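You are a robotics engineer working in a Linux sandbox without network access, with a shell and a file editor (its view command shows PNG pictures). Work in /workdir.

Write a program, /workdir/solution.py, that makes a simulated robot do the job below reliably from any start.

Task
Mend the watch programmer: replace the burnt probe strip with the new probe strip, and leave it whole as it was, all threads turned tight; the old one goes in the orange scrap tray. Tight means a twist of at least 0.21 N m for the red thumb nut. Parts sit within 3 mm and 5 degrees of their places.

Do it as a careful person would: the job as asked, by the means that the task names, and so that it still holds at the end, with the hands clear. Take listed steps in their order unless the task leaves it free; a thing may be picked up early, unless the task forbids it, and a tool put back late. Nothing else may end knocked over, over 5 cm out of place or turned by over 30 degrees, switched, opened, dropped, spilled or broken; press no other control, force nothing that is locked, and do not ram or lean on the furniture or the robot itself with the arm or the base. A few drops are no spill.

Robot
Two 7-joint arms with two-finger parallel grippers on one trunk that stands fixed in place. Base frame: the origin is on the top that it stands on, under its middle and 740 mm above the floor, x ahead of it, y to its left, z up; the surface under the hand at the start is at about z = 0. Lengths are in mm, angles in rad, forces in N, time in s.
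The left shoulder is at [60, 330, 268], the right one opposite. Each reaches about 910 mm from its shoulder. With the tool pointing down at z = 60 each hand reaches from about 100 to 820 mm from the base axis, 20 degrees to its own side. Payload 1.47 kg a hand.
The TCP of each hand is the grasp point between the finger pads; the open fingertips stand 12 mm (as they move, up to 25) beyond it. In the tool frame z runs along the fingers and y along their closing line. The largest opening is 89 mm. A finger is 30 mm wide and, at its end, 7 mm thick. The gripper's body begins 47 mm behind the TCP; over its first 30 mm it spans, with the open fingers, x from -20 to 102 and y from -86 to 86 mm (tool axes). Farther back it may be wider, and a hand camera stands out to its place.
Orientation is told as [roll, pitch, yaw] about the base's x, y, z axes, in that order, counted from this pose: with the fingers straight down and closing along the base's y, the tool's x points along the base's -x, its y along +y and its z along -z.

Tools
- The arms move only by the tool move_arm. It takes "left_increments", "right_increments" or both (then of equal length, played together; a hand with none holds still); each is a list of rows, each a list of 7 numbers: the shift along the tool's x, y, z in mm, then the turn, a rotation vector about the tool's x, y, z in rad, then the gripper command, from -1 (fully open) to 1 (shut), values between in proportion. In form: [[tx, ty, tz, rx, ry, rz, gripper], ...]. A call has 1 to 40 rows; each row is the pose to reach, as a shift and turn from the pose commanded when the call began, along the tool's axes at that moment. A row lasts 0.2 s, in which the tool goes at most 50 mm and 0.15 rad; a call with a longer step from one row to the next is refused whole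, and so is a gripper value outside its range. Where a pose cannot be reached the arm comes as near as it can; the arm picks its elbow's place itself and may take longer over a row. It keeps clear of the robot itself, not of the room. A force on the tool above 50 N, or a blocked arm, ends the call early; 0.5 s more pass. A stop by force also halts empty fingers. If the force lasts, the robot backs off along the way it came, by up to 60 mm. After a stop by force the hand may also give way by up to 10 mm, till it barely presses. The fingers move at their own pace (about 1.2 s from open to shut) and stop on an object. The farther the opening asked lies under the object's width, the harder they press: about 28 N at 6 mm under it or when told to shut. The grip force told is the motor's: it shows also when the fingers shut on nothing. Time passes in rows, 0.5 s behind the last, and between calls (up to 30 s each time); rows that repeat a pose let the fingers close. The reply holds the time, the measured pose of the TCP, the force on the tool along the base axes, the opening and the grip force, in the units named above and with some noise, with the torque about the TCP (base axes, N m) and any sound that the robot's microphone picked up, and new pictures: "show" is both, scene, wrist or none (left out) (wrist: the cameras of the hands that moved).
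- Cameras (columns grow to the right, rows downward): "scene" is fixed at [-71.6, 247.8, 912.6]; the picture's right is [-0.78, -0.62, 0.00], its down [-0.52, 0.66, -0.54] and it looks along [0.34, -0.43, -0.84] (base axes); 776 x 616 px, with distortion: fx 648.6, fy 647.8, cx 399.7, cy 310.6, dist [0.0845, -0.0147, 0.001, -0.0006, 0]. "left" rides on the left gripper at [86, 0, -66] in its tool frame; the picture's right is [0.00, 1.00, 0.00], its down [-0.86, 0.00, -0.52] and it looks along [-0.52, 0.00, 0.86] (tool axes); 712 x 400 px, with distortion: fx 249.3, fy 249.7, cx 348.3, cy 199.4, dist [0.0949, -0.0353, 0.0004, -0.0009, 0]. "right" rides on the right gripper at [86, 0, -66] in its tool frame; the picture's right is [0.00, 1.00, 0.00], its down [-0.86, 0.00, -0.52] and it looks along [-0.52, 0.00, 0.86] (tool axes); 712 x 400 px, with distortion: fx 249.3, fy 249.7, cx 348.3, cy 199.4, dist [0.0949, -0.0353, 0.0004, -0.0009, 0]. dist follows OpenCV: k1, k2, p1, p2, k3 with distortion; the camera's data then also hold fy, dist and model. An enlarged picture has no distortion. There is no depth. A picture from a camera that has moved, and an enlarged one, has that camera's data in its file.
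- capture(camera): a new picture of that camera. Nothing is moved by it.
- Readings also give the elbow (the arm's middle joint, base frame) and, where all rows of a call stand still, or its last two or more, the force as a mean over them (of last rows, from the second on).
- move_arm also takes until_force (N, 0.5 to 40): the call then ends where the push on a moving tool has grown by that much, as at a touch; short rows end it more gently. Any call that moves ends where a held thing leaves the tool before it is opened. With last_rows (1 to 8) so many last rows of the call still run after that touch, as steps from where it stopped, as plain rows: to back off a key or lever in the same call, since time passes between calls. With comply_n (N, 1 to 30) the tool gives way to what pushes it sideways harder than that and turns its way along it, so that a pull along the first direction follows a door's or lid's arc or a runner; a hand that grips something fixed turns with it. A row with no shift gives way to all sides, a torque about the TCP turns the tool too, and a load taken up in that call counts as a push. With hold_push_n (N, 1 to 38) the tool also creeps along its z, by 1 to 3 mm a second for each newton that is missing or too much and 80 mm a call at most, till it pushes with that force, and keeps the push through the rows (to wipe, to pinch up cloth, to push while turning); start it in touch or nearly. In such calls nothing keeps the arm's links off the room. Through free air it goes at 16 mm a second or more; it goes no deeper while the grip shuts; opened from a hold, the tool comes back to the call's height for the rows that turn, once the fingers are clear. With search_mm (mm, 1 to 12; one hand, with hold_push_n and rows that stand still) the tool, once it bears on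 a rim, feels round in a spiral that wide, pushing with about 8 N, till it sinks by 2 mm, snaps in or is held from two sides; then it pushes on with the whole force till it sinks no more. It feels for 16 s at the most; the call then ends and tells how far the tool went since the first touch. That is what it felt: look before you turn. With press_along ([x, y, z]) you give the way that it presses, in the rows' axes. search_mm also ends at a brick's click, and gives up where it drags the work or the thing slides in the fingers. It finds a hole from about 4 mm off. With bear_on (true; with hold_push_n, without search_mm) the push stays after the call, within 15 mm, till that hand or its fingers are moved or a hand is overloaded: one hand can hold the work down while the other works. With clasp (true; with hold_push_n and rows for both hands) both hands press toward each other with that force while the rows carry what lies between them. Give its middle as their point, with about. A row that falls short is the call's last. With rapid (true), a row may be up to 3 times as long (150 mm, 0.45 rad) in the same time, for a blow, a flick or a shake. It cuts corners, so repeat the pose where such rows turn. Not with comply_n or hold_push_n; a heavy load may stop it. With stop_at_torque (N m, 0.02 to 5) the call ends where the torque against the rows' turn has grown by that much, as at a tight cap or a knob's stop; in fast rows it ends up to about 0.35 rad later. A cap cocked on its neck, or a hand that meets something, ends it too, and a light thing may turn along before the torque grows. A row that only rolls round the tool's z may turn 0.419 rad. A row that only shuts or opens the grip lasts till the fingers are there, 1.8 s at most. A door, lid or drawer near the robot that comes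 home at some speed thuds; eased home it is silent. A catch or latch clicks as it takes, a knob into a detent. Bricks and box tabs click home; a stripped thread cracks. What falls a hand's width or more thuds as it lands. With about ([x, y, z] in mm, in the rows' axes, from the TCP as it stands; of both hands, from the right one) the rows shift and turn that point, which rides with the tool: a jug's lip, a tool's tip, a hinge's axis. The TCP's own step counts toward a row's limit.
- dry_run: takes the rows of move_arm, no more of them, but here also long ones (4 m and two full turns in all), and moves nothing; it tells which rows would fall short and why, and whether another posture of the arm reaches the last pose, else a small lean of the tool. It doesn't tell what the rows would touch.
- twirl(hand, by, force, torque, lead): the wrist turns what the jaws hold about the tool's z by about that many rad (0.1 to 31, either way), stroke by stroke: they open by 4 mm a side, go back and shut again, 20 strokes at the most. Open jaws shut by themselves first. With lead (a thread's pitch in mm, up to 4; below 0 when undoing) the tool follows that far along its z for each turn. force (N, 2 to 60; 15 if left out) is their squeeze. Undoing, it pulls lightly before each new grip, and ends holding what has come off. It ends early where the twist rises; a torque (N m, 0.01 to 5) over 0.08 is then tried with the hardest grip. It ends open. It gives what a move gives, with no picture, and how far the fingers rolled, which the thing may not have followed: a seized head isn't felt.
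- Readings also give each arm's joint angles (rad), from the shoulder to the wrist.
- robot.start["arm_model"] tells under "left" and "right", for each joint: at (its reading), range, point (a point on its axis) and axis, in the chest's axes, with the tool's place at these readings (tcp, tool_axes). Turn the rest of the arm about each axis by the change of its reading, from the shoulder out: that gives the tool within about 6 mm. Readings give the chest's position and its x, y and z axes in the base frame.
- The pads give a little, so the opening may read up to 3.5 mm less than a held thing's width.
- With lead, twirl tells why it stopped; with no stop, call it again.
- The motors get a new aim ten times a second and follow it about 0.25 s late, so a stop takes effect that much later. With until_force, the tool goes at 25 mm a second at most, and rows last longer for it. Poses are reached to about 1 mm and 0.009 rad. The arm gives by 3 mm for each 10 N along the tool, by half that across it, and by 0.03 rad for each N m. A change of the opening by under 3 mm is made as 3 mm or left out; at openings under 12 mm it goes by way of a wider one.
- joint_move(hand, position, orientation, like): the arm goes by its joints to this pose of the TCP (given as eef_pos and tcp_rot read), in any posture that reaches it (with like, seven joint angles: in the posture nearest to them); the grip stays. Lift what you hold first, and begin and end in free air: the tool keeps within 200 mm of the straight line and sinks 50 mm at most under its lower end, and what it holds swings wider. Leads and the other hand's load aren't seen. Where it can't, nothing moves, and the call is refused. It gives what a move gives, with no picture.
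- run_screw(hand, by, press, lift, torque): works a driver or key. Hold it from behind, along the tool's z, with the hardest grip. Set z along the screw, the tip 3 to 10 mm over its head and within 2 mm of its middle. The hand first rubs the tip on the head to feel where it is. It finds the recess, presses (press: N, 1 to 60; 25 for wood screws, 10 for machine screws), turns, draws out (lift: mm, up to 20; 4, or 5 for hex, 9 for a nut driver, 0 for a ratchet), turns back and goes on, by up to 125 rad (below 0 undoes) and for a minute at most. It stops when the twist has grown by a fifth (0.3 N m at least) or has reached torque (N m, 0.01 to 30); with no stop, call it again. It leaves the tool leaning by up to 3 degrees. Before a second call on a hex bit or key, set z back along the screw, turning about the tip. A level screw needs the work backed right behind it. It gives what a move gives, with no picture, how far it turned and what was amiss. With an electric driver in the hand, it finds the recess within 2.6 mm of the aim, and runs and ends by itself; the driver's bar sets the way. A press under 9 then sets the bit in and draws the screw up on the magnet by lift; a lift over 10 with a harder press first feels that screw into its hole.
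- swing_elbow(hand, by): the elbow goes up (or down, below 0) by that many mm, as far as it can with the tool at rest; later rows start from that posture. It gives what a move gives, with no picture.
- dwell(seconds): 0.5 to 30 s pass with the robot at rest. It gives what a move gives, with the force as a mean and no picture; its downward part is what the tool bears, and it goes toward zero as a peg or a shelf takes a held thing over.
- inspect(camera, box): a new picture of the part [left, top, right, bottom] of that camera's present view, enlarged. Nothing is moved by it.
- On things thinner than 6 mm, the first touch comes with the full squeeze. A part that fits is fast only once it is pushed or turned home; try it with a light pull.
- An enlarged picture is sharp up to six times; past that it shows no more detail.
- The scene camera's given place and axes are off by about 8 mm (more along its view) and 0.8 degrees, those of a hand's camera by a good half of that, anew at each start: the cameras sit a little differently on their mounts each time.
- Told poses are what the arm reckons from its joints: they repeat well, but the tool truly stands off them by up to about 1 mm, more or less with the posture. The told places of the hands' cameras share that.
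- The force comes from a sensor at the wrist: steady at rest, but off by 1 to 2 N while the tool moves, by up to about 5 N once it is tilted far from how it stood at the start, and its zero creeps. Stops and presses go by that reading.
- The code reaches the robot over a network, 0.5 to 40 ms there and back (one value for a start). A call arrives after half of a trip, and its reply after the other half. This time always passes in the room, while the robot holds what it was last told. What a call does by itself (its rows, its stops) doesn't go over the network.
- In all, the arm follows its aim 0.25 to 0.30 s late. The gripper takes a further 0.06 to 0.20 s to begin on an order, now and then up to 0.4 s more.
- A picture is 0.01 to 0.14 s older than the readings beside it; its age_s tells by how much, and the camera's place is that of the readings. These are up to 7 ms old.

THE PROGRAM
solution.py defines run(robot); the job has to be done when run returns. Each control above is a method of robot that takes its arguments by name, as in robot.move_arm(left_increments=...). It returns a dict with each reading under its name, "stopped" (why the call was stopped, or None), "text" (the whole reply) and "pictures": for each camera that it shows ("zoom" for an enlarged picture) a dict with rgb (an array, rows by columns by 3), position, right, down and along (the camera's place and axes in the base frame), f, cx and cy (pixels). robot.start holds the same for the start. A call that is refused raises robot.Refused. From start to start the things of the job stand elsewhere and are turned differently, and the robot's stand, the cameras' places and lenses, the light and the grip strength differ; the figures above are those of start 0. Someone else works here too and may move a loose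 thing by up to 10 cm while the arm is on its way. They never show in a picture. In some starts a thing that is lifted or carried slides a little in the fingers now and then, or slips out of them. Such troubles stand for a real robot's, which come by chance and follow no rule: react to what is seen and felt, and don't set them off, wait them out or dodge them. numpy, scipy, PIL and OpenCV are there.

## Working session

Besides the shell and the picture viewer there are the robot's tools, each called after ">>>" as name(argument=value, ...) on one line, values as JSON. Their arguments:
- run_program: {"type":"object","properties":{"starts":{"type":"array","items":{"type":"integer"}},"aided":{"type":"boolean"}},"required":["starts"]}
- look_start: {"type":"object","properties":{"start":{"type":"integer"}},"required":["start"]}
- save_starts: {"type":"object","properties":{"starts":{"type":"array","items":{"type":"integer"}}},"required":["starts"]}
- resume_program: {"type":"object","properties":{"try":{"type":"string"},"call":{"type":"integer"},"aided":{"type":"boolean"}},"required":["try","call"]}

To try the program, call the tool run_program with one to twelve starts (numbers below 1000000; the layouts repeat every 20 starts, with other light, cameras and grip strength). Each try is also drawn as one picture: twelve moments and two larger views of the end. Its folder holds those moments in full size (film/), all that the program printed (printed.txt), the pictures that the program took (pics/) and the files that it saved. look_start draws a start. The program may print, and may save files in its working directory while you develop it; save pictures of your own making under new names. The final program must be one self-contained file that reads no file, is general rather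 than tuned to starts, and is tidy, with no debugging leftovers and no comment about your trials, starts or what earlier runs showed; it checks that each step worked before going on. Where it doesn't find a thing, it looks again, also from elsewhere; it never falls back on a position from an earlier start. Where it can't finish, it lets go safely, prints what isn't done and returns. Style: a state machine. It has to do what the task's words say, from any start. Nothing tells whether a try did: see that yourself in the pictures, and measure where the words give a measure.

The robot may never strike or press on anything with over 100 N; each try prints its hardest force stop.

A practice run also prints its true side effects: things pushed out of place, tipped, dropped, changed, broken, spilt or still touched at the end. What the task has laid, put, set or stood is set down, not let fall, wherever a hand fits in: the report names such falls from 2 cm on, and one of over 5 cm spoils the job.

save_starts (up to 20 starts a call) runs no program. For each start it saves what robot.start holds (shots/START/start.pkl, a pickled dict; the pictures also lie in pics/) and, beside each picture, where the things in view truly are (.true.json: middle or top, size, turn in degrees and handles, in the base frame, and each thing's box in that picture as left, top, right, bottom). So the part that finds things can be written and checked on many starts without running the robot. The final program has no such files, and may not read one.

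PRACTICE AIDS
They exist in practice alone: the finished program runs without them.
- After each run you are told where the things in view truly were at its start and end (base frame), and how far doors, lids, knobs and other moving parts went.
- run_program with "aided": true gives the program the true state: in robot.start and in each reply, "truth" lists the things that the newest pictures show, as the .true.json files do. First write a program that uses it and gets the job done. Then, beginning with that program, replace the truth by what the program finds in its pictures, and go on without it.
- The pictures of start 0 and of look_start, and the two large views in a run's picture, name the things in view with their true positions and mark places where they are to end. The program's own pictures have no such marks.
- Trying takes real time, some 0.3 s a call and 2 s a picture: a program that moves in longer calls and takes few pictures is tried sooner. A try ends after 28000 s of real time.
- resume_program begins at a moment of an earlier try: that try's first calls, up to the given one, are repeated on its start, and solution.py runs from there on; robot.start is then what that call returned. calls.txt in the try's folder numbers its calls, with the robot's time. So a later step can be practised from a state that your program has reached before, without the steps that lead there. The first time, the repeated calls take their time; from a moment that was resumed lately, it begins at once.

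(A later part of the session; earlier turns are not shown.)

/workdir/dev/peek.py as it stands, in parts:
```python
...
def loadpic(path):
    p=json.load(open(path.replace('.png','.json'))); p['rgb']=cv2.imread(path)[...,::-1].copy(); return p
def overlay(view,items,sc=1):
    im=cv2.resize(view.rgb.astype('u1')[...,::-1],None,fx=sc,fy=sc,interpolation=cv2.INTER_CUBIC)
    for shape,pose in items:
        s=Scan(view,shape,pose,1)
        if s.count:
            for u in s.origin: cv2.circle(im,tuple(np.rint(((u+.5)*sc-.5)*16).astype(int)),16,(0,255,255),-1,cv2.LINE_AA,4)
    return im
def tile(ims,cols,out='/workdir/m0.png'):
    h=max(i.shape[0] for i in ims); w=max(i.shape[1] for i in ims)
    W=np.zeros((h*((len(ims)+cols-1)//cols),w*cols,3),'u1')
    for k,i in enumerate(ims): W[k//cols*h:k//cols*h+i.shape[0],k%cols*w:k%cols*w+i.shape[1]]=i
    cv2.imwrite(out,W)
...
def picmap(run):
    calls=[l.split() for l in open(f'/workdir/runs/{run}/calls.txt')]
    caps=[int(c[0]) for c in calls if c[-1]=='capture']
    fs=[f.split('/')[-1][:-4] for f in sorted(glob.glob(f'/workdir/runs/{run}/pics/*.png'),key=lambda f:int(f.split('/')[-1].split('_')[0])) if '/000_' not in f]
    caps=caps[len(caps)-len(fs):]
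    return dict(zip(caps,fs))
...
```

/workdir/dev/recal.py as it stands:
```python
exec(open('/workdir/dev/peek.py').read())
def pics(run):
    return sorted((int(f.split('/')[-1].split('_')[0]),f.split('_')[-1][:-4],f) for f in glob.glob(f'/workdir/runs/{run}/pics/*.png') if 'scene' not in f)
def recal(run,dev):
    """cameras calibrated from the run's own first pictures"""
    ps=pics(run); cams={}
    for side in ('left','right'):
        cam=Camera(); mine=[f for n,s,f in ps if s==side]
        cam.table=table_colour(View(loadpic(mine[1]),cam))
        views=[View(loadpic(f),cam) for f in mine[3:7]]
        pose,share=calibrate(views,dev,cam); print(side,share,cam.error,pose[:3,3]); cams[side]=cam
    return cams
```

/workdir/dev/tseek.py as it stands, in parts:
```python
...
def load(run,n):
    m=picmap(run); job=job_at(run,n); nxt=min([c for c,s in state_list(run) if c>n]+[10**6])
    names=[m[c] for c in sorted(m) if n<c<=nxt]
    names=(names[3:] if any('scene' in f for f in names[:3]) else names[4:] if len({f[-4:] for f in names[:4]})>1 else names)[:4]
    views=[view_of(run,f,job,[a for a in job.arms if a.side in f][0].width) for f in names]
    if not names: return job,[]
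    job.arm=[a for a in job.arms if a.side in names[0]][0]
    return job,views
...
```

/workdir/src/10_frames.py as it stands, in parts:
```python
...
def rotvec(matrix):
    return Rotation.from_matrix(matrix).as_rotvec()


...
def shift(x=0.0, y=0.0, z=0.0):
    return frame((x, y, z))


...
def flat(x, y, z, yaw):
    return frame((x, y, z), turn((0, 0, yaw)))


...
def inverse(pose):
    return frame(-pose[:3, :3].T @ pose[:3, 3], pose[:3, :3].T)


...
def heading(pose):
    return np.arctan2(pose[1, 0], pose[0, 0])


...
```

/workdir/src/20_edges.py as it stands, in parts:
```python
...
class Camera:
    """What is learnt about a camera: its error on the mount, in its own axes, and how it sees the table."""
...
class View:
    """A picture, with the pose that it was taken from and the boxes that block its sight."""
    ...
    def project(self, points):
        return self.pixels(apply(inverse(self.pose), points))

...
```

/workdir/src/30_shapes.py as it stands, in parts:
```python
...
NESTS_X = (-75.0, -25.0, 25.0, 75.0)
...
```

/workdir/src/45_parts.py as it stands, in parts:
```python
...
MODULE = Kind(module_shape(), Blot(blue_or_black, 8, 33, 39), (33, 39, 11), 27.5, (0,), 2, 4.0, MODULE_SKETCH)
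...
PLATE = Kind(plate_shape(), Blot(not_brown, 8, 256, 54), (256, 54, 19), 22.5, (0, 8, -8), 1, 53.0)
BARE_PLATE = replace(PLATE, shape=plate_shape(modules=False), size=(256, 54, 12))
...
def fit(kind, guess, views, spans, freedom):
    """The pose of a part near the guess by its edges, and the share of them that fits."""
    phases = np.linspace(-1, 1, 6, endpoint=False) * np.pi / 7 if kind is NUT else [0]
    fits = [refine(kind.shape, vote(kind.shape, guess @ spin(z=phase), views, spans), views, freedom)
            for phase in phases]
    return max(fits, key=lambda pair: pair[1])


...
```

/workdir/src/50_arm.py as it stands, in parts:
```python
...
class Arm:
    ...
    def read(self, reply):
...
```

```bash
cd /workdir && cat > /tmp/a.py <<'EOF'
exec(open('/workdir/dev/recal.py').read())
run='050_start108'
cam=Camera(); cam.error,cam.table=pickle.load(open('/tmp/cams.pkl','rb'))['left']
views=[View(loadpic(f'/workdir/runs/{run}/pics/{n}_left.png'),cam) for n in (282,284,286,288)]
guess=flat(384,456,0,np.radians(-67.5))
for g in (guess,flat(381,455,0,np.radians(-71))):
    pose,share=fit(BARE_PLATE,g,views,(3,3,0,0,0,.02),(2,2,0,0,0,.02)); print(share,pose[:3,3],np.degrees(heading(pose)))
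    for x in NESTS_X:
        p=pose@shift(x,0,8); seen,sh=fit(MODULE,p,views,(1.5,1.5,0,0,0,0),(2,2,2,.1,.1,.1)); off=inverse(p)@seen; print('  ',round(sh,2),off[:3,3],rotvec(off[:3,:3]))
ims=[]
for v in views:
    u=v.project(pose[:3,3]).astype(int); im=overlay(v,[(PLATE.shape,pose)],2); ims.append(im[max(2*u[1]-220,0):2*u[1]+220,max(2*u[0]-300,0):2*u[0]+300])
tile(ims,2)
EOF
python3 /tmp/a.py
```

```text
0.6213453567827938 [384.39 456.41  -0.  ] -67.69632468503806
   0.8 [1.07 0.06 2.19] [-0.02 -0.04  0.01]
   0.69 [ 1.81  1.64 -1.01] [ 0.01 -0.01  0.  ]
   0.75 [-0.29  0.56  1.87] [-0.02 -0.03 -0.  ]
   0.85 [-0.97  0.57  2.15] [-0.03  0.03  0.  ]
0.3937081161578555 [380.91 454.81  -0.  ] -70.10489870076125
   0.82 [0.84 0.84 2.21] [-0.01 -0.05  0.04]
   0.52 [0.52 2.45 0.46] [0.03 0.07 0.01]
   0.58 [-0.51  0.46  2.05] [0.01 0.02 0.05]
   0.52 [-0.93  2.41  1.66] [-0.01 -0.01  0.01]
```

View /workdir/m0.png

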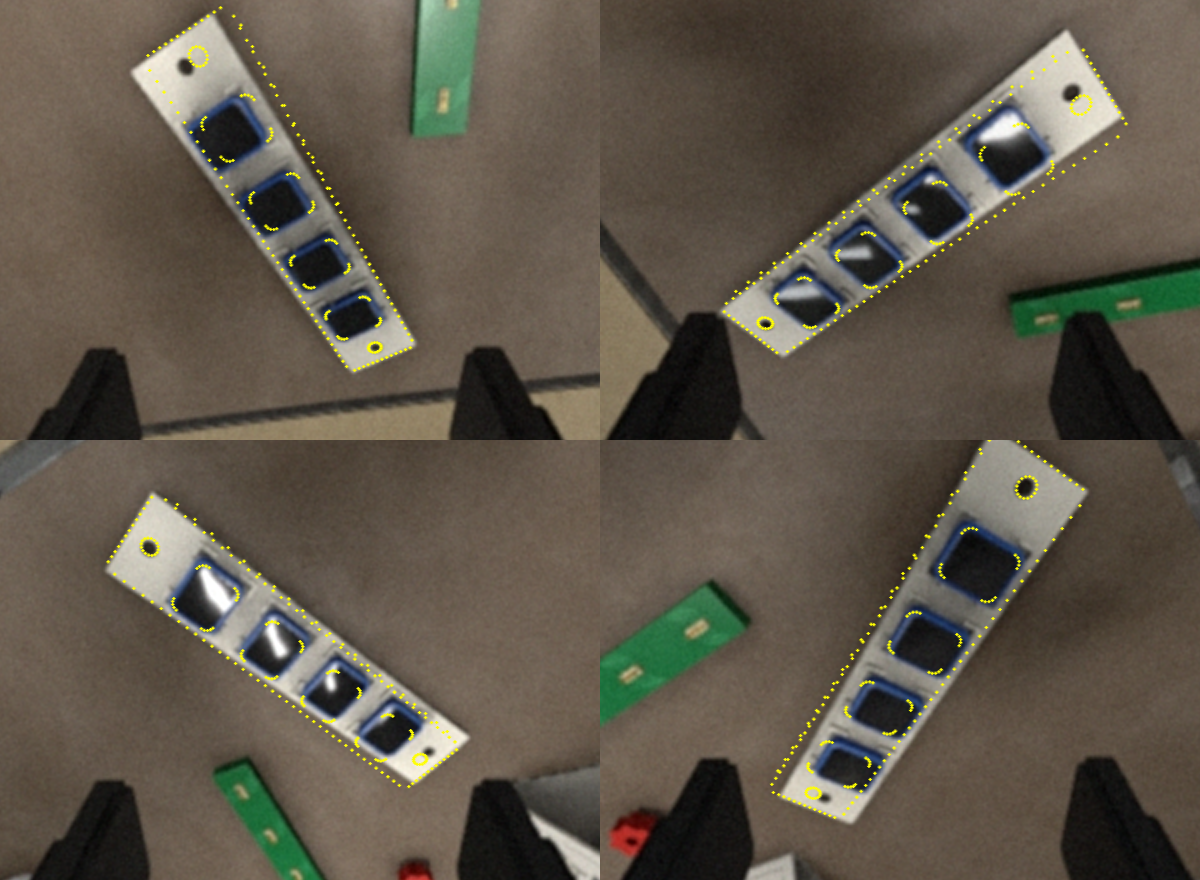

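View /workdir/runs/050_start104/film.png

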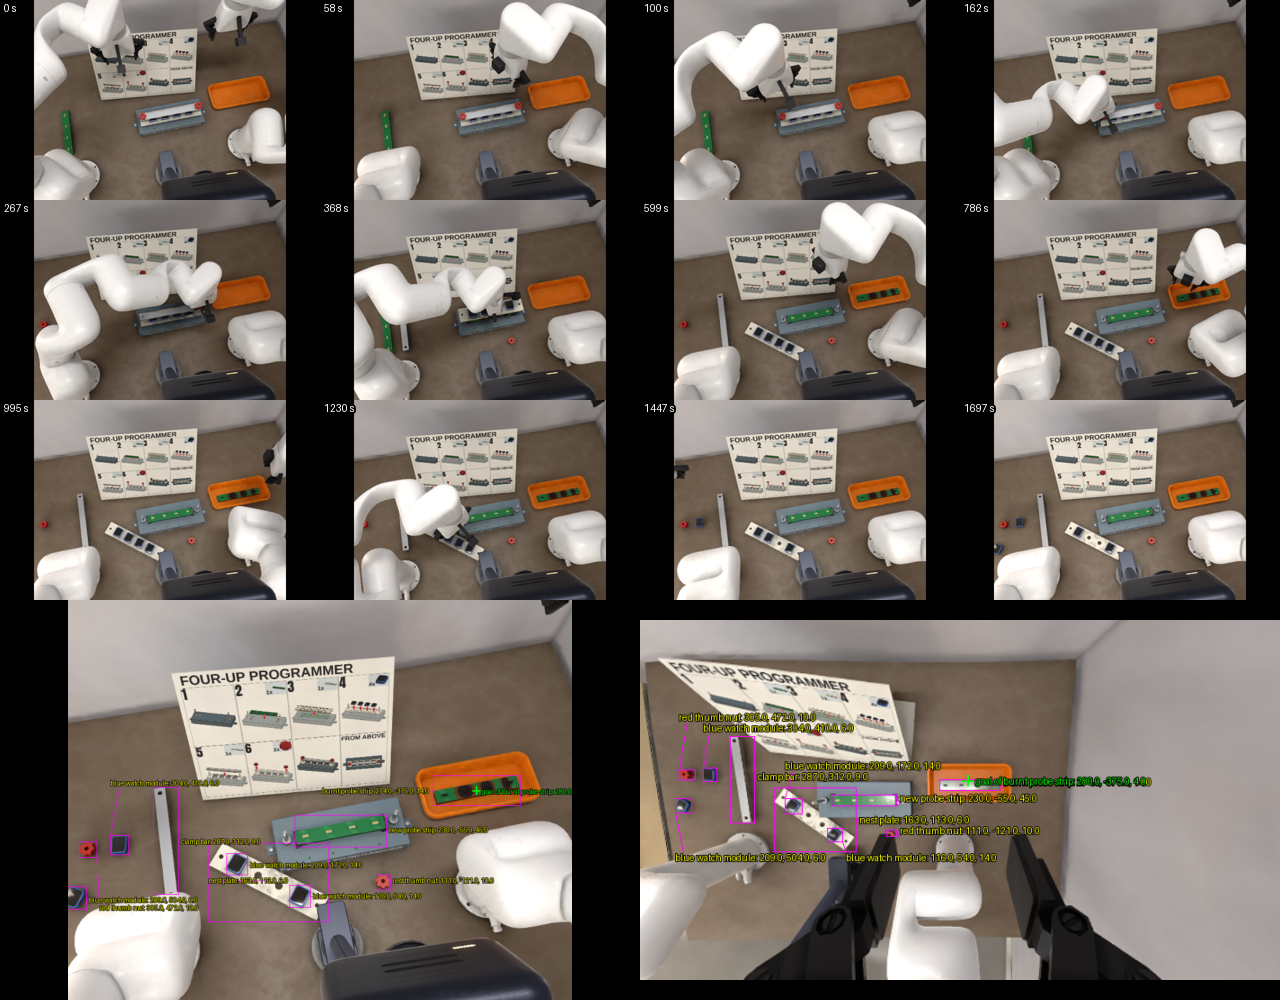

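```bash
cd /workdir && cat > /tmp/a.py <<'EOF'
exec(open('/workdir/dev/recal.py').read())
run='050_start104'
cams=recal(run,flat(230,-55,0,-np.pi/2)); pickle.dump({k:(c.error,c.table) for k,c in cams.items()},open('/tmp/cams104.pkl','wb'))
m=picmap(run)
print([(c,m[c],np.round(loadpic(f'/workdir/runs/{run}/pics/{m[c]}.png')['position']).astype(int).tolist()) for c in m if 262<c<372])
EOF
python3 /tmp/a.py
```

```text
left 0.8130815544608648 [1.08 8.32 0.17 0.   0.01 0.  ] [230.51 -53.77  -0.  ]
right 0.7682617747337296 [-0.12  0.16 -7.61  0.01 -0.   -0.  ] [228.7  -56.63   0.  ]
[(263, '304_right', [294, -331, 586]), (267, '308_left', [67, 85, 296]), (269, '310_left', [124, -16, 255]), (271, '312_left', [284, -7, 295]), (273, '314_left', [251, 182, 256]), (276, '318_left', [13, 129, 295]), (278, '320_left', [124, -29, 256]), (280, '322_left', [298, 53, 295]), (282, '324_left', [246, 238, 255]), (285, '327_left', [64, 139, 295]), (287, '329_left', [218, 24, 255]), (289, '332_left', [358, 156, 296]), (291, '334_left', [251, 316, 256]), (296, '339_left', [328, 330, 675]), (298, '341_left', [299, 331, 687]), (302, '345_right', [323, -330, 676]), (304, '347_right', [294, -331, 686]), (308, '352_right', [297, -186, 297]), (310, '354_right', [368, -12, 257]), (312, '356_right', [208, 88, 297]), (314, '358_right', [82, -52, 257]), (317, '362_right', [178, -484, 297]), (319, '364_right', [367, -491, 257]), (321, '366_right', [405, -306, 297]), (323, '368_right', [230, -237, 257]), (330, '375_left', [71, 118, 295]), (332, '378_left', [241, 27, 256]), (334, '380_left', [358, 178, 296]), (336, '382_left', [229, 320, 256]), (345, '392_left', [70, 118, 295]), (347, '394_left', [239, 26, 255]), (349, '396_left', [358, 177, 296]), (351, '398_left', [230, 320, 255]), (356, '403_left', [327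, 331, 495]), (358, '406_left', [300, 331, 507]), (362, '410_right', [323, -331, 496]), (364, '412_right', [294, -330, 507]), (368, '416_right', [316, -175, 297]), (370, '418_right', [360, 9, 257])]
```

```bash
cd /workdir && wc -l src/* && grep -n "def \|^class " src/70_job.py
```

```text
    31 src/00_header.py
   107 src/10_frames.py
   242 src/20_edges.py
   102 src/30_shapes.py
   186 src/40_colours.py
   171 src/45_parts.py
   140 src/47_seek.py
   176 src/50_arm.py
    98 src/55_wrench.py
   236 src/60_planning.py
   845 src/70_job.py
  2334 total
21:class State(enum.Enum):
51:class Job:
54:    def __init__(self, robot):
84:    def run(self):
89:    def advance(self, state):
104:    def lookout(arm, z):
108:    def above(self, arm, pose):
115:    def park(self, arm):
124:    def travel(self, goal):
131:    def steer(self, arm, goal):
145:    def easiest(self, poses, reluctance=0.7):
151:    def overview(self, z):
166:    def views_from(self, choices):
176:    def views_round(self, centre, rolls):
182:    def views_close(self):
190:    def survey(self):
201:    def find_surroundings(self):
209:    def calibrate(self):
230:    def allot(self):
239:    def next(self):
253:    def count(self):
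274:    def seat_for(self, arm):
277:    def pose_for(self, arm):
280:    def on_stud(self, pose):
283:    def is_askew(self):
287:    def sense(self):
291:    def stroke_window(self, arm):
300:    def at_stud(arm, nut, roll):
303:    def grips(self, arm):
316:    def upright_grips(self):
323:    def tipped_grips(self, arm):
336:    def goals(self, arm, held, start, target):
350:    def choose(self, grips, target):
362:    def choose_anew(self, target):
366:    def choose_grip(self, target):
373:    def plan(self):
385:    def hover(self, tool):
392:    def look_twice(self):
402:    def locate(self, views, guess, reach=0):
426:    def note(self, pose):
443:    def sight(self):
460:    def approach(self):
469:    def pick_up(self):
485:    def drag(self):
502:    def turn_over(self):
530:    def grasp(self):
548:    def learn_hold(self):
561:    def wrench(self, nut):
564:    def unscrew(self):
570:    def lift(self):
582:    def check_hold(self):
612:    def carry(self):
620:    def bring(self):
626:    def held_view(self):
631:    def is_over_tray(self):
637:    def note_tray(self, views):
645:    def aim_at_tray(self):
658:    def enter(self):
678:    def centre(self):
693:    def enter_nut(self):
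707:    def lower(self):
724:    def screw(self):
732:    def tighten(self):
747:    def release(self):
756:    def verify(self):
771:    def recover(self):
788:    def survey_near(self, centre):
794:    def examine(self, centre, first=True):
809:    def find(self):
815:    def search(self):
828:    def inspect(self):
836:    def withdraw(self):
844:def run(robot):
```

```bash
cd /workdir && cat src/00_header.py src/10_frames.py src/20_edges.py
```

```text
"""Mend the watch programmer: swap the burnt probe strip for the new one and build it up again.

Lengths are in mm, angles in rad, forces in N. Poses are 4 x 4 matrices in the base frame. A thing's own
frame lies in the middle of its foot, with x along its length.
"""

import contextlib
import enum
import itertools
from dataclasses import dataclass, replace

import cv2
import numpy as np
from scipy import ndimage
from scipy.spatial.transform import Rotation

PIXEL_MIDDLE = 0.5
MOUNT_DOUBT = np.array([6, 6, 10, 0.01, 0.01, 0.01])
WIDE_OPEN = 89.0


class Setback(Exception):
    """A step that did not go as it should."""


class Slipped(Setback):
    """The held thing has left the fingers."""


class OutOfReach(Setback):
    """The arm falls short of a pose, or something is in its way."""


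# ---------------------------------------------------------------- frames

UP = np.array([0.0, 0.0, 1.0])
TOOL_AT_ZERO = np.diag([-1.0, 1.0, -1.0])


def wrap(angle):
    return (angle + np.pi) % (2 * np.pi) - np.pi


def turn(rotvec):
    return Rotation.from_rotvec(np.array(rotvec, float)).as_matrix()


def rotvec(matrix):
    return Rotation.from_matrix(matrix).as_rotvec()


def frame(position=(0, 0, 0), axes=None):
    pose = np.eye(4)
    pose[:3, 3] = position
    if axes is not None:
        pose[:3, :3] = axes
    return pose


def shift(x=0.0, y=0.0, z=0.0):
    return frame((x, y, z))


def spin(x=0.0, y=0.0, z=0.0):
    return frame(axes=turn((x, y, z)))


def flat(x, y, z, yaw):
    return frame((x, y, z), turn((0, 0, yaw)))


def nudge(six):
    """The pose of a shift and a rotation vector."""
    return frame(six[:3], turn(six[3:]))


def inverse(pose):
    return frame(-pose[:3, :3].T @ pose[:3, 3], pose[:3, :3].T)


def apply(pose, points):
    return np.asarray(points, float) @ pose[:3, :3].T + pose[:3, 3]


def heading(pose):
    return np.arctan2(pose[1, 0], pose[0, 0])


def at_height(pose, z):
    return frame((pose[0, 3], pose[1, 3], z), pose[:3, :3])


def raised(pose, by):
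    return shift(z=by) @ pose


def levelled(pose, z):
    return flat(*pose[:2, 3], z, heading(pose))


def facing_like(pose, other):
    """The pose, turned end for end if that brings its heading nearer to the other's."""
    return pose @ spin(z=np.pi * (abs(wrap(heading(pose) - heading(other))) > np.pi / 2))


def tilt(pose):
    return float(np.arccos(np.clip(pose[2, 2], -1, 1)))


def apart(a, b):
    """Level distance between two poses or points."""
    a, b = (np.asarray(p, float) for p in (a, b))
    a, b = (p[:2, 3] if p.ndim == 2 else p[:2] for p in (a, b))
    return float(np.linalg.norm(a - b))


def downward(x, y, z, azimuth):
    """A tool pose with the fingers down and the camera on the side of the azimuth."""
    return flat(x, y, z, azimuth) @ spin(x=np.pi)


def grown(boxes, margin):
    """Boxes (pose, low, high), larger by the margin on all sides."""
    return [(pose, np.subtract(low, margin), np.add(high, margin)) for pose, low, high, *_ in boxes]


def hollow(pose, low, high, thickness):
    """The four walls of a box that stands about its pose."""
    walls = [((low[0], high[1] - thickness, 0), high), ((high[0] - thickness, low[1], 0), high)]
    return [(pose @ spin(z=side), *wall, 0) for side in (0, np.pi) for wall in walls]


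def is_within(points, boxes):
    inside = np.zeros(points.shape[:-1], bool)
    for pose, low, high, *_ in boxes:
        local = apply(inverse(pose), points)
        inside |= np.all((local > low) & (local < high), -1)
    return inside


# ---------------------------------------------------------------- pictures and edge fitting

class Camera:
    """What is learnt about a camera: its error on the mount, in its own axes, and how it sees the table."""

    def __init__(self):
        self.error = np.zeros(6)
        self.table = None


class View:
    """A picture, with the pose that it was taken from and the boxes that block its sight."""

    def __init__(self, picture, camera, blinds=()):
        self.rgb = np.asarray(picture["rgb"], np.float32)
        self.smooth = cv2.GaussianBlur(self.rgb, (0, 0), 0.8)
        self.size = np.array(self.rgb.shape[1::-1])
        axes = np.column_stack([picture[key] for key in ("right", "down", "along")])
        self.told = frame(picture["position"], turn(rotvec(axes)))
        self.focal = np.array([picture["f"], picture.get("fy", picture["f"])])
        self.centre = np.array([picture["cx"], picture["cy"]]) - PIXEL_MIDDLE
        self.lens = np.array(picture.get("dist", np.zeros(5)), float)
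        self.camera = camera
        self.blinds = list(blinds)

    @property
    def pose(self):
        return self.told @ nudge(self.camera.error)

    def pixels(self, local):
        """Pixels of points in the camera's axes; far off the picture for what it can't see."""
        depth = np.maximum(local[..., 2], 1e-3)
        x, y = local[..., 0] / depth, local[..., 1] / depth
        k1, k2, p1, p2, k3 = self.lens
        r2 = x * x + y * y
        bend = 1 + r2 * (k1 + r2 * (k2 + r2 * k3))
        bent = np.stack([x * bend + 2 * p1 * x * y + p2 * (r2 + 2 * x * x),
                         y * bend + 2 * p2 * x * y + p1 * (r2 + 2 * y * y)], -1)
        return np.where((r2 < 2.9)[..., None], bent * self.focal + self.centre, -1e4)

    def project(self, points):
        return self.pixels(apply(inverse(self.pose), points))

    def on_level(self, pixels, z):
        """Where the rays of these pixels meet the level z."""
        matrix = np.array([[self.focal[0], 0, self.centre[0]], [0, self.focal[1], self.centre[1]], [0, 0, 1]])
        plain = cv2.undistortPoints(np.asarray(pixels, float).reshape(-1, 1, 2), matrix, self.lens)[:, 0]
        pose = self.pose
        rays = np.column_stack([plain, np.ones(len(plain))]) @ pose[:3, :3].T
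        return pose[:3, 3] + rays * (z - pose[2, 3]) / np.minimum(rays[:, 2:], -1e-3)

    def sees(self, points, blinds=(), margin=2):
        """Which points lie in the picture with no blind (pose, low, high) in front of them."""
        pixels = self.project(points)
        clear = np.all((pixels >= margin) & (pixels < self.size - 1 - margin), -1)
        for pose, low, high in self.blinds + list(blinds):
            back = inverse(pose)
            eye = apply(back, self.pose[:3, 3])
            rays = apply(back, points) - eye
            rays[np.abs(rays) < 1e-9] = 1e-9
            near, far = (np.array(low) - eye) / rays, (np.array(high) - eye) / rays
            enter, leave = np.minimum(near, far).max(-1), np.maximum(near, far).min(-1)
            clear &= ~((enter < leave) & (enter < 1) & (leave > 0))
        return clear

    def clear(self, blinds=()):
        """A picture that is 1 where nothing blocks the sight of the table."""
        pixels = np.stack(np.meshgrid(*(np.linspace(0, side - 1, side // 4) for side in self.size)), -1)
        clear = self.sees(self.on_level(pixels, 0), blinds).reshape(pixels.shape[:2])
        return cv2.resize(clear.astype(np.float32), tuple(map(int, self.size)))

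    def sample(self, image, pixels):
        return cv2.remap(image, pixels.astype(np.float32), None, cv2.INTER_LINEAR, borderMode=cv2.BORDER_REPLICATE)


class Shape:
    """A thing's visible edges, as points with a tangent and the normals of the faces that show them."""

    def __init__(self):
        self.edges = np.zeros((0, 4, 3))
        self.solids = []

    def line(self, start, end, face, other=None, spacing=4.0):
        start, end = np.array(start, float), np.array(end, float)
        length = np.linalg.norm(end - start)
        count = int(np.clip(length / spacing, 5, 40))
        rows = [(start + (end - start) * t, (end - start) / length, face, face if other is None else other)
                for t in (np.arange(count) + 1.0) / (count + 1)]
        self.edges = np.concatenate([self.edges, np.array(rows, float)])
        return self

    def loop(self, points, face=UP):
        """A closed, smooth outline of a flat face."""
        tangents = np.roll(points, -1, 0) - np.roll(points, 1, 0)
        tangents /= np.linalg.norm(tangents, axis=1)[:, None]
        faces = np.tile(face, (len(points), 1))
        self.edges = np.concatenate([self.edges, np.stack([points, tangents, faces, faces], 1)])
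        return self

    def circle(self, x, y, z, radius, count=12, face=UP):
        angles = np.arange(count) * 2 * np.pi / count
        return self.loop(np.column_stack([x + radius * np.cos(angles), y + radius * np.sin(angles),
                                          np.full(count, z)]), face)

    def solid(self, low, high):
        self.solids.append((np.array(low) + 0.3, np.array(high) - 0.3))
        return self

    def block(self, length, width, foot, top, foot_edges=True):
        ring = np.array([(-1, -1, 0), (1, -1, 0), (1, 1, 0), (-1, 1, 0)]) * (length / 2, width / 2, 0)
        for start, end in zip(ring, np.roll(ring, -1, 0)):
            outward = (start + end) / np.linalg.norm(start + end)
            self.line(start + top * UP, end + top * UP, UP, outward)
            if foot_edges:
                self.line(start + foot * UP, end + foot * UP, outward, spacing=12.0)
            self.line(start + foot * UP, end + foot * UP, -UP)
        return self.solid((-length / 2, -width / 2, foot), (length / 2, width / 2, top))

    def add(self, other, x=0.0, z=0.0):
        edges = other.edges.copy()
        edges[:, 0] += (x, 0, z)
        self.edges = np.concatenate([self.edges, edges])
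        self.solids += [(low + (x, 0, z), high + (x, 0, z)) for low, high in other.solids]
        return self


class Scan:
    """How sharp the picture's steps are across each visible edge point, up to reach mm from it."""

    STEP = 0.5

    def __init__(self, view, shape, pose, reach):
        self.view = view
        points = apply(pose, shape.edges[:, 0])
        tangents, faces, others = (shape.edges[:, k] @ pose[:3, :3].T for k in (1, 2, 3))
        sight = view.pose[:3, 3] - points
        distance = np.linalg.norm(sight, axis=1)
        facing = np.maximum((sight * faces).sum(1), (sight * others).sum(1)) / distance
        keep = (facing > 0.12) & view.sees(points, [(pose, *solid) for solid in shape.solids], margin=4)
        self.count = int(keep.sum())
        if not self.count:
            return
        self.local = shape.edges[keep, 0]
        self.lengthwise = np.abs(shape.edges[keep, 1, 0]) > 0.95
        self.origin = view.project(points[keep])
        along = view.project(points[keep] + 0.2 * tangents[keep]) - self.origin
        along /= np.linalg.norm(along, axis=1)[:, None] + 1e-9
        self.across = along[:, ::-1] * (1, -1)
        self.scale = view.focal[0] / apply(inverse(view.pose), points[keep])[:, 2]
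        self.half = int(min(reach * self.scale.max() + 3, 90) / self.STEP)
        self.offsets = np.arange(-self.half, self.half + 1) * self.STEP
        pixels = self.origin[:, None] + self.across[:, None] * self.offsets[:, None]
        colours = sum(view.sample(view.smooth, pixels + side * along[:, None]) for side in (-1.5, 0, 1.5)) / 3
        self.steps = np.linalg.norm(np.gradient(colours, self.STEP, axis=1), axis=2)
        self.dazzled = colours[:, np.abs(self.offsets) <= 2].min((1, 2)) > 245

    def offset(self, pose, error):
        """How far across its edge each point lies, in pixels, with this pose and camera error."""
        local = apply(inverse(self.view.told @ nudge(error)) @ pose, self.local)
        return ((self.view.pixels(local) - self.origin) * self.across).sum(1)

    def slopes(self, pose, of_camera=False):
        error = self.view.camera.error
        tiny = np.diag([1e-2] * 3 + [1e-4] * 3)
        moved = [self.offset(pose, error + d) if of_camera else self.offset(pose @ nudge(d), error) for d in tiny]
        return (np.column_stack(moved) - self.offset(pose, error)[:, None]) / tiny.diagonal()

    def peaks(self):
        inner = self.steps[:, 1:-1]
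        tops = (inner >= self.steps[:, :-2]) & (inner > self.steps[:, 2:]) & (inner > 2.5)
        return np.pad(np.where(tops, inner / (inner + 8), 0), ((0, 0), (1, 1)))

    def match(self, tolerance):
        """The likeliest step near each point: its offset in pixels and a weight."""
        width = np.maximum(tolerance * self.scale, 0.8)[:, None]
        merit = self.peaks() * np.exp(-0.5 * (self.offsets / width) ** 2)
        rows, best = np.arange(self.count), np.clip(merit.argmax(1), 1, 2 * self.half - 1)
        before, top, after = (self.steps[rows, best + k] for k in (-1, 0, 1))
        finer = np.clip(0.5 * (before - after) / np.minimum(before - 2 * top + after, -1e-6), -1, 1)
        return self.offsets[best] + finer * self.STEP, merit[rows, best]

    def fits(self, miss, merit):
        return (merit > 0.05) & (np.abs(miss) < np.maximum(0.6 * self.scale, 0.8))


def vote(shape, pose, views, spans, pitch=1.5):
    """The pose, on a grid of spans about the given one, that lays most edges on steps of the pictures."""
    length, width = np.abs(shape.edges[:, 0, :2]).max(0)
    levers = np.array([1, 1, 1, width, length, max(length, width)])
    units = pitch / levers
    axes = [np.arange(-round(span / unit), round(span / unit) + 1) * unit for span, unit in zip(spans, units)]
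    grid = np.stack(np.meshgrid(*axes, indexing="ij"), -1).reshape(-1, 6).astype(np.float32)
    reach = max(spans[:3]) + max(levers[3:] * spans[3:]) + pitch
    votes = np.zeros(len(grid))
    for view in views:
        scan = Scan(view, shape, pose, reach)
        if not scan.count:
            continue
        blur = 0.6 * pitch * np.median(scan.scale) / scan.STEP
        lobe = -0.5 * (np.arange(-int(2 * blur) - 1, int(2 * blur) + 2) / blur) ** 2
        merit = np.exp(ndimage.grey_dilation(np.log(scan.peaks() + 1e-6), structure=lobe[None]))
        for row, slope in zip(merit, scan.slopes(pose).astype(np.float32)):
            votes += row[np.clip(np.rint(grid @ slope / scan.STEP).astype(int) + scan.half, 0, 2 * scan.half)]
    return pose @ nudge(grid[np.argmax(votes - 1e-3 * np.abs(grid / units).sum(1))])


def refine(shape, pose, views, freedom, tolerances=(1.5, 1.0, 0.6, 0.4), camera=None, seeds=None):
    """Fit the pose to the edges, and with a camera its error too. Gives the pose and the share that fits.

    freedom holds the pose's expected errors in its own axes; seeds, a pose for each view to start matching from.
    The edges along the thing make up only half of the share, as they also fit where it is shifted lengthwise.
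    """
    doubt = np.r_[np.maximum(freedom, 1e-7), MOUNT_DOUBT if camera else np.full(6, 1e-7)]
    change = np.r_[np.zeros(6), camera.error if camera else np.zeros(6)]
    share = 0.0
    for tolerance in tolerances:
        scans = [Scan(view, shape, seed, 3 * tolerance) for view, seed in zip(views, seeds or [pose] * len(views))]
        found = [(scan, *scan.match(tolerance)) for scan in scans if scan.count]
        if not found:
            return pose, 0.0
        for sweep in range(4):
            normal, pull, fits = np.diag(doubt ** -2.0), -change / doubt ** 2, []
            for scan, offsets, merit in found:
                miss = offsets - scan.offset(pose, scan.view.camera.error)
                slopes = np.hstack([scan.slopes(pose),
                                    scan.slopes(pose, True) if camera else np.zeros((scan.count, 6))])
                width = np.maximum(0.5 * tolerance * scan.scale, 0.4) * (30 if seeds and sweep == 0 else 1)
                weight = merit / (1 + (miss / width) ** 2) / np.maximum(0.5 * scan.scale, 1.0) ** 2
                normal += slopes.T @ (slopes * weight[:, None])
                pull += slopes.T @ (weight * miss)
                fits.append(scan.fits(miss, merit))
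            step = np.linalg.solve(normal, pull)
            change += step
            pose = pose @ nudge(step[:6])
            if camera:
                camera.error = change[6:].copy()
        fits = np.concatenate(fits)
        lengthwise, counts = np.hstack([(scan.lengthwise, 1 - 0.7 * scan.dazzled) for scan, _, _ in found])
        seeds, share = None, np.mean([fits[lengthwise == k].sum() / max(counts[lengthwise == k].sum(), 8) for k in (0, 1)])
    return pose, float(share)
```

```bash
cd /workdir && cat src/30_shapes.py src/40_colours.py
```

```text
# ---------------------------------------------------------------- what the things look like

STUD_X, STUD_TOP = 115.0, 100.0
NESTS_X = (-75.0, -25.0, 25.0, 75.0)
DISPLAY = (27.5, 33.2, 5)    # length, width, radius of the corners
LEAFLET_WIDTH, LEAFLET_SLOPE, LEAFLET_LEAN = 420.0, 306.0, np.radians(60)


def rounded(length, width, radius, x, z):
    """Points on the corners of a rounded rectangle."""
    angles = np.concatenate([np.radians(np.linspace(1, 89, 5) + 90 * quarter) for quarter in range(4)])
    ring = np.column_stack([np.cos(angles), np.sin(angles)])
    ring = radius * ring + np.sign(ring) * (length / 2 - radius, width / 2 - radius)
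    return np.column_stack([ring[:, 0] + x, ring[:, 1], np.full(len(ring), z)])


def base_shape():
    shape = Shape().block(277.6, 108, 0, 35, foot_edges=False)
    for x in NESTS_X:
        shape.circle(x, -43.8, 35.6, 2.5, count=8)
    for end in (-1, 1):
        shape.circle(end * STUD_X, 0, 47, 9, count=16).circle(end * STUD_X, 0, STUD_TOP - 0.3, 2.95)
        shape.solid((end * STUD_X - 4, -4, 47), (end * STUD_X + 4, 4, STUD_TOP - 0.3))
        for side in (-1, 1):
            shape.line((end * 98.8, side * 5.6, 40), (end * 98.8, side * 18.7, 40), UP)
            shape.line((end * 85.7, side * 18.7, 40), (end * 98.8, side * 18.7, 40), UP)
    return shape


def strip_shape(probes=True):
    shape = Shape().block(188.6, 30, 0, 11.6)
    for x in NESTS_X if probes else ():
        shape.loop(rounded(13, 5, 1, x, 14.3)[[0, 4, 5, 9, 10, 14, 15, 19]])
    return shape


def module_shape(sides=True):
    """A watch module shows the outline of its display."""
    shape = Shape().loop(rounded(*DISPLAY, 0, 11)).solid((-15, -18, 0), (15, 18, 10))
    for side in (-1, 1) if sides else ():
        shape.line((-10, side * DISPLAY[1] / 2, 11), (10, side * DISPLAY[1] / 2, 11), UP, spacing=2.5)
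        shape.line((side * DISPLAY[0] / 2, -12, 11), (side * DISPLAY[0] / 2, 12, 11), UP)
    return shape


def drilled(length, width, foot, top, radius, underneath):
    """A block with holes for the studs, and round things of the radius underneath at the nests."""
    shape = Shape().block(length, width, foot, top)
    for x in (-STUD_X, STUD_X):
        shape.circle(x, 0, top, radius, count=16).circle(x, 0, foot, radius, count=16, face=-UP)
    for x in NESTS_X:
        shape.circle(x, 0, 0, underneath, count=16, face=-UP)
    return shape


def plate_shape(modules=True):
    shape = drilled(256, 54, 0, 8, 4.8, 6.5)
    for x in NESTS_X:
        if modules:
            shape.add(module_shape(sides=False), x, 8)
            continue
        shape.circle(x, 0, 8, 6.5, count=8)
        for end, side in itertools.product((-1, 1), repeat=2):
            shape.line((x + end * 19, side * 9, 12), (x + end * 19, side * 24, 12), UP)
    return shape


def bar_shape():
    return drilled(255.6, 23.6, 6.8, 18, 5.25, 8)


def nut_shape(lobes=True):
    shape = Shape().circle(0, 0, 19, 4.3, count=16).solid((-14, -14, 7), (14, 14, 19))
    if not lobes:
        return shape
    angles = np.arange(56) * 2 * np.pi / 56
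    radii = 13.5 + 1.63 * np.cos(7 * angles)
    return shape.loop(np.column_stack([radii * np.cos(angles), radii * np.sin(angles), np.full(56, 19)]))


def tray_shape():
    shape = Shape().loop(rounded(259, 118, 25, 0, 33))
    for side in (-1, 1):
        shape.line((-105, side * 59, 33), (105, side * 59, 33), UP)
        shape.line((side * 129.5, -35, 33), (side * 129.5, 35, 33), UP)
    return shape


def leaflet_shape():
    face = spin(x=LEAFLET_LEAN)
    ring = apply(face, np.array([(-0.5, 0, 0), (0.5, 0, 0), (0.5, 1, 0), (-0.5, 1, 0)]) * (LEAFLET_WIDTH, LEAFLET_SLOPE, 0))
    shape = Shape()
    for start, end in zip(ring, np.roll(ring, -1, 0)):
        shape.line(start, end, face[:3, 2])
    return shape


def whole_shape():
    shape = base_shape().add(plate_shape(), z=47).add(bar_shape(), z=66)
    return shape.add(nut_shape(lobes=False), -STUD_X, 84).add(nut_shape(lobes=False), STUD_X, 84)


# ---------------------------------------------------------------- finding things by their colour

TABLE_BROWN = np.array([112.0, 93.0, 78.0], np.float32)


def ramp(value, low, high):
    return np.clip((value - low) / (high - low), 0, 1)


def table_colour(view):
    """The commonest colour of the table in front of the robot."""
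    points = np.stack(np.meshgrid(np.arange(100, 460, 8.0), np.arange(-420, 420, 8.0), [0.0]), -1).reshape(-1, 3)
    colours = view.sample(view.smooth, view.project(points[view.sees(points)])[None])[0]
    logs = np.log(colours[colours[:, 0] > colours[:, 2]] + 5)
    logs = logs[::len(logs) // 400 + 1]
    tones = np.column_stack([0.25 * logs[:, 1], logs[:, 0] - logs[:, 1], logs[:, 1] - logs[:, 2]])
    near = np.linalg.norm(tones[:, None] - tones, axis=2) < 0.07
    return np.exp(np.median(logs[near[near.sum(1).argmax()]], 0)) - 5


def balanced(view):
    """The picture's channels as if the table had its usual brown."""
    return np.moveaxis((view.smooth + 3) * (TABLE_BROWN + 3) / (view.camera.table + 3), 2, 0)


def red(view):
    r, g, b = balanced(view)
    return ramp((r - np.maximum(g, b)) / r, 0.25, 0.4) * ramp((g - b) / r, 0.2, 0.13) * ramp(r, 40, 70)


def dark_red(view):
    """Red, in the shade too."""
    r, g, b = balanced(view)
    return ramp((r - np.maximum(g, b)) / r, 0.22, 0.36) * ramp((g - b) / r, 0.22, 0.15)


def brass(view):
    r, g, b = balanced(view)
    return ramp((g - b) / r, 0.2, 0.32) * ramp(g / r, 0.52, 0.6)


def orange(view):
    r, g, b = balanced(view)
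    return ramp((r - b) / r, 0.42, 0.55) * ramp((g - b) / r, 0.12, 0.19) * ramp(r, 60, 100)


def green(view):
    r, g, b = balanced(view)
    return ramp((g - np.maximum(r, b)) / g, 0.0, 0.12) * ramp(g, 20, 35)


def blue(view):
    r, g, b = balanced(view)
    return ramp((b - r) / b, 0.25, 0.36) * ramp((b - g) / b, 0.14, 0.22) * ramp(b, 25, 45)


def black(view):
    """Black within a blue rim."""
    rim = blue(view)
    return ramp(balanced(view)[1], 62, 45) * (1 - rim) * ramp(ndimage.gaussian_filter(rim, 9), 0.02, 0.06)


def blue_or_black(view):
    return blue(view) + black(view)


def brown(view):
    r, g, b = np.log(balanced(view) / (TABLE_BROWN[:, None, None] + 3))
    return ramp(np.hypot(r - g, g - b), 0.11, 0.06) * ramp(np.abs(g + 0.1), 0.7, 0.5)


def pale(view):
    r, g, b = balanced(view)
    washed_out = ramp(view.smooth.min(2), 240, 250)
    return np.maximum(ramp(g, 105, 135) * ramp(b / r, 0.72, 0.8), washed_out)


def slate(view):
    r, g, b = balanced(view)
    return ramp((b - r) / b, 0.16, 0.22) * ramp((b - r) / b, 0.5, 0.42) * ramp((b - g) / b, 0.0, 0.05)


def backdrop(view):
    """The colours of the table, the tray and the programmer's base."""
    return np.max([brown(view), orange(view), slate(view)], 0)


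def not_brown(view):
    return 1 - brown(view)


class Chart:
    """A level grid over a part of the table, which pictures are laid onto."""

    def __init__(self, low=(0, -840), high=(800, 620), cell=4.0):
        self.low, self.cell = np.array(low, float), cell
        self.points = np.stack(np.meshgrid(*(np.arange(a, b, cell) for a, b in zip(low, high)), [0.0],
                                           indexing="ij"), -1)[:, :, 0]

    @classmethod
    def around(cls, pose, reach, cell=3.0):
        return cls(pose[:2, 3] - reach, pose[:2, 3] + reach, cell)

    def paint(self, view, colour, level, blinds=()):
        """How much of the colour each cell has; NaN where the view doesn't see it."""
        points = self.points + level * UP
        amount = view.sample(colour(view).astype(np.float32), view.project(points))
        return np.where(view.sees(points, blinds), amount, np.nan)

    def at(self, image, points):
        cells = np.rint((points[..., :2] - self.low) / self.cell).astype(int)
        inside = np.all((cells >= 0) & (cells < image.shape[:2]), -1)
        cells[~inside] = 0
        values = image[cells[..., 0], cells[..., 1]]
        values[~inside] = 0
        return values

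    def best(self, image, patches, rims, yaws):
        """The pose where the image is full in the patches and empty in the rims: boxes (x, y, length, width)."""
        reach = max(np.hypot(abs(x) + length / 2, abs(y) + width / 2) for x, y, length, width in rims)
        steps = np.arange(-int(reach / self.cell), int(reach / self.cell) + 1) * self.cell
        grid = np.stack(np.meshgrid(steps, steps, [0.0], indexing="ij"), -1)[:, :, 0]
        found = []
        for yaw in yaws:
            local = apply(spin(z=-yaw), grid)
            inner, outer = (np.max([ramp(length / 2 - np.abs(local[..., 0] - x), -self.cell / 2, self.cell / 2)
                                    * ramp(width / 2 - np.abs(local[..., 1] - y), -self.cell / 2, self.cell / 2)
                                    for x, y, length, width in boxes], 0) for boxes in (patches, rims))
            outer = outer * (1 - inner)
            scores = cv2.filter2D(image.astype(np.float32), -1, inner / inner.sum() - outer / outer.sum(),
                                  borderType=cv2.BORDER_REPLICATE)
            cell = np.unravel_index(scores.argmax(), scores.shape)
            found.append((float(scores[cell]), flat(*self.points[cell], yaw)))
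        return max(found, key=lambda pair: pair[0])


@dataclass
class Blot:
    """A thing from afar: patches of one colour, each of this size, at these places along it."""

    colour: object
    top: float
    length: float
    width: float
    places: tuple = (0.0,)

    def find(self, views, chart, foot=0.0, blinds=()):
        """The best match in any of the views: a score up to 1, and the pose."""
        patches = [(x, 0, self.length, self.width) for x in self.places]
        rims = [(x, 0, self.length + 28, self.width + 28) for x in self.places]
        is_round = np.ptp(self.places) + self.length == self.width
        yaws = np.linspace(0, np.pi, 1 if is_round else 48, endpoint=False)
        images = [np.nan_to_num(chart.paint(view, self.colour, foot + self.top, blinds), nan=0.2) for view in views]
        score, pose = max((chart.best(image, patches, rims, yaws) for image in images), key=lambda pair: pair[0])
        return score, at_height(pose, foot)


NUT_PAIR = Blot(red, 100, 26, 26, (-STUD_X, STUD_X))
TRAY_BLOT = Blot(orange, 28, 256, 116)


def fit_tray(guess, views, reach):
    """The tray's pose within reach of the guess by its rim, and the share of that which fits."""
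    shape = tray_shape()
    guess = vote(shape, guess, views, (reach, reach, 0, 0, 0, 0.08), pitch=3)
    return refine(shape, guess, views, (5, 5, 1, 0, 0, 0.05), (3, 2, 1.5, 1))


def find_tray(views, chart):
    """The tray, first by its colour, then by its rim: a score and the pose."""
    score, spot = TRAY_BLOT.find(views, chart)
    pose, share = fit_tray(spot, views, reach=24)
    return score, levelled(pose if share > 0.35 else spot, 0)


def find_leaflet(views, device):
    """The leaflet behind the device, first by its foot edge, then by its outline: a score and the pose."""
    chart = Chart.around(device @ shift(y=200), 520, cell=5.0)
    images = np.array([chart.paint(view, lambda v: pale(v) - brown(v), 0) for view in views])
    image = np.nansum(images, 0) / np.maximum(np.isfinite(images).sum(0), 1)
    image[apply(inverse(device), chart.points)[..., 1] < 0] = 0
    score, pose = chart.best(image / 2, [(0, 15, LEAFLET_WIDTH, 30)], [(0, 5, LEAFLET_WIDTH + 120, 50)],
                             heading(device) + np.linspace(-0.5, 0.5, 41))
    return score, vote(leaflet_shape(), pose, views, (16, 16, 0, 0, 0, 0.05), pitch=4)
```

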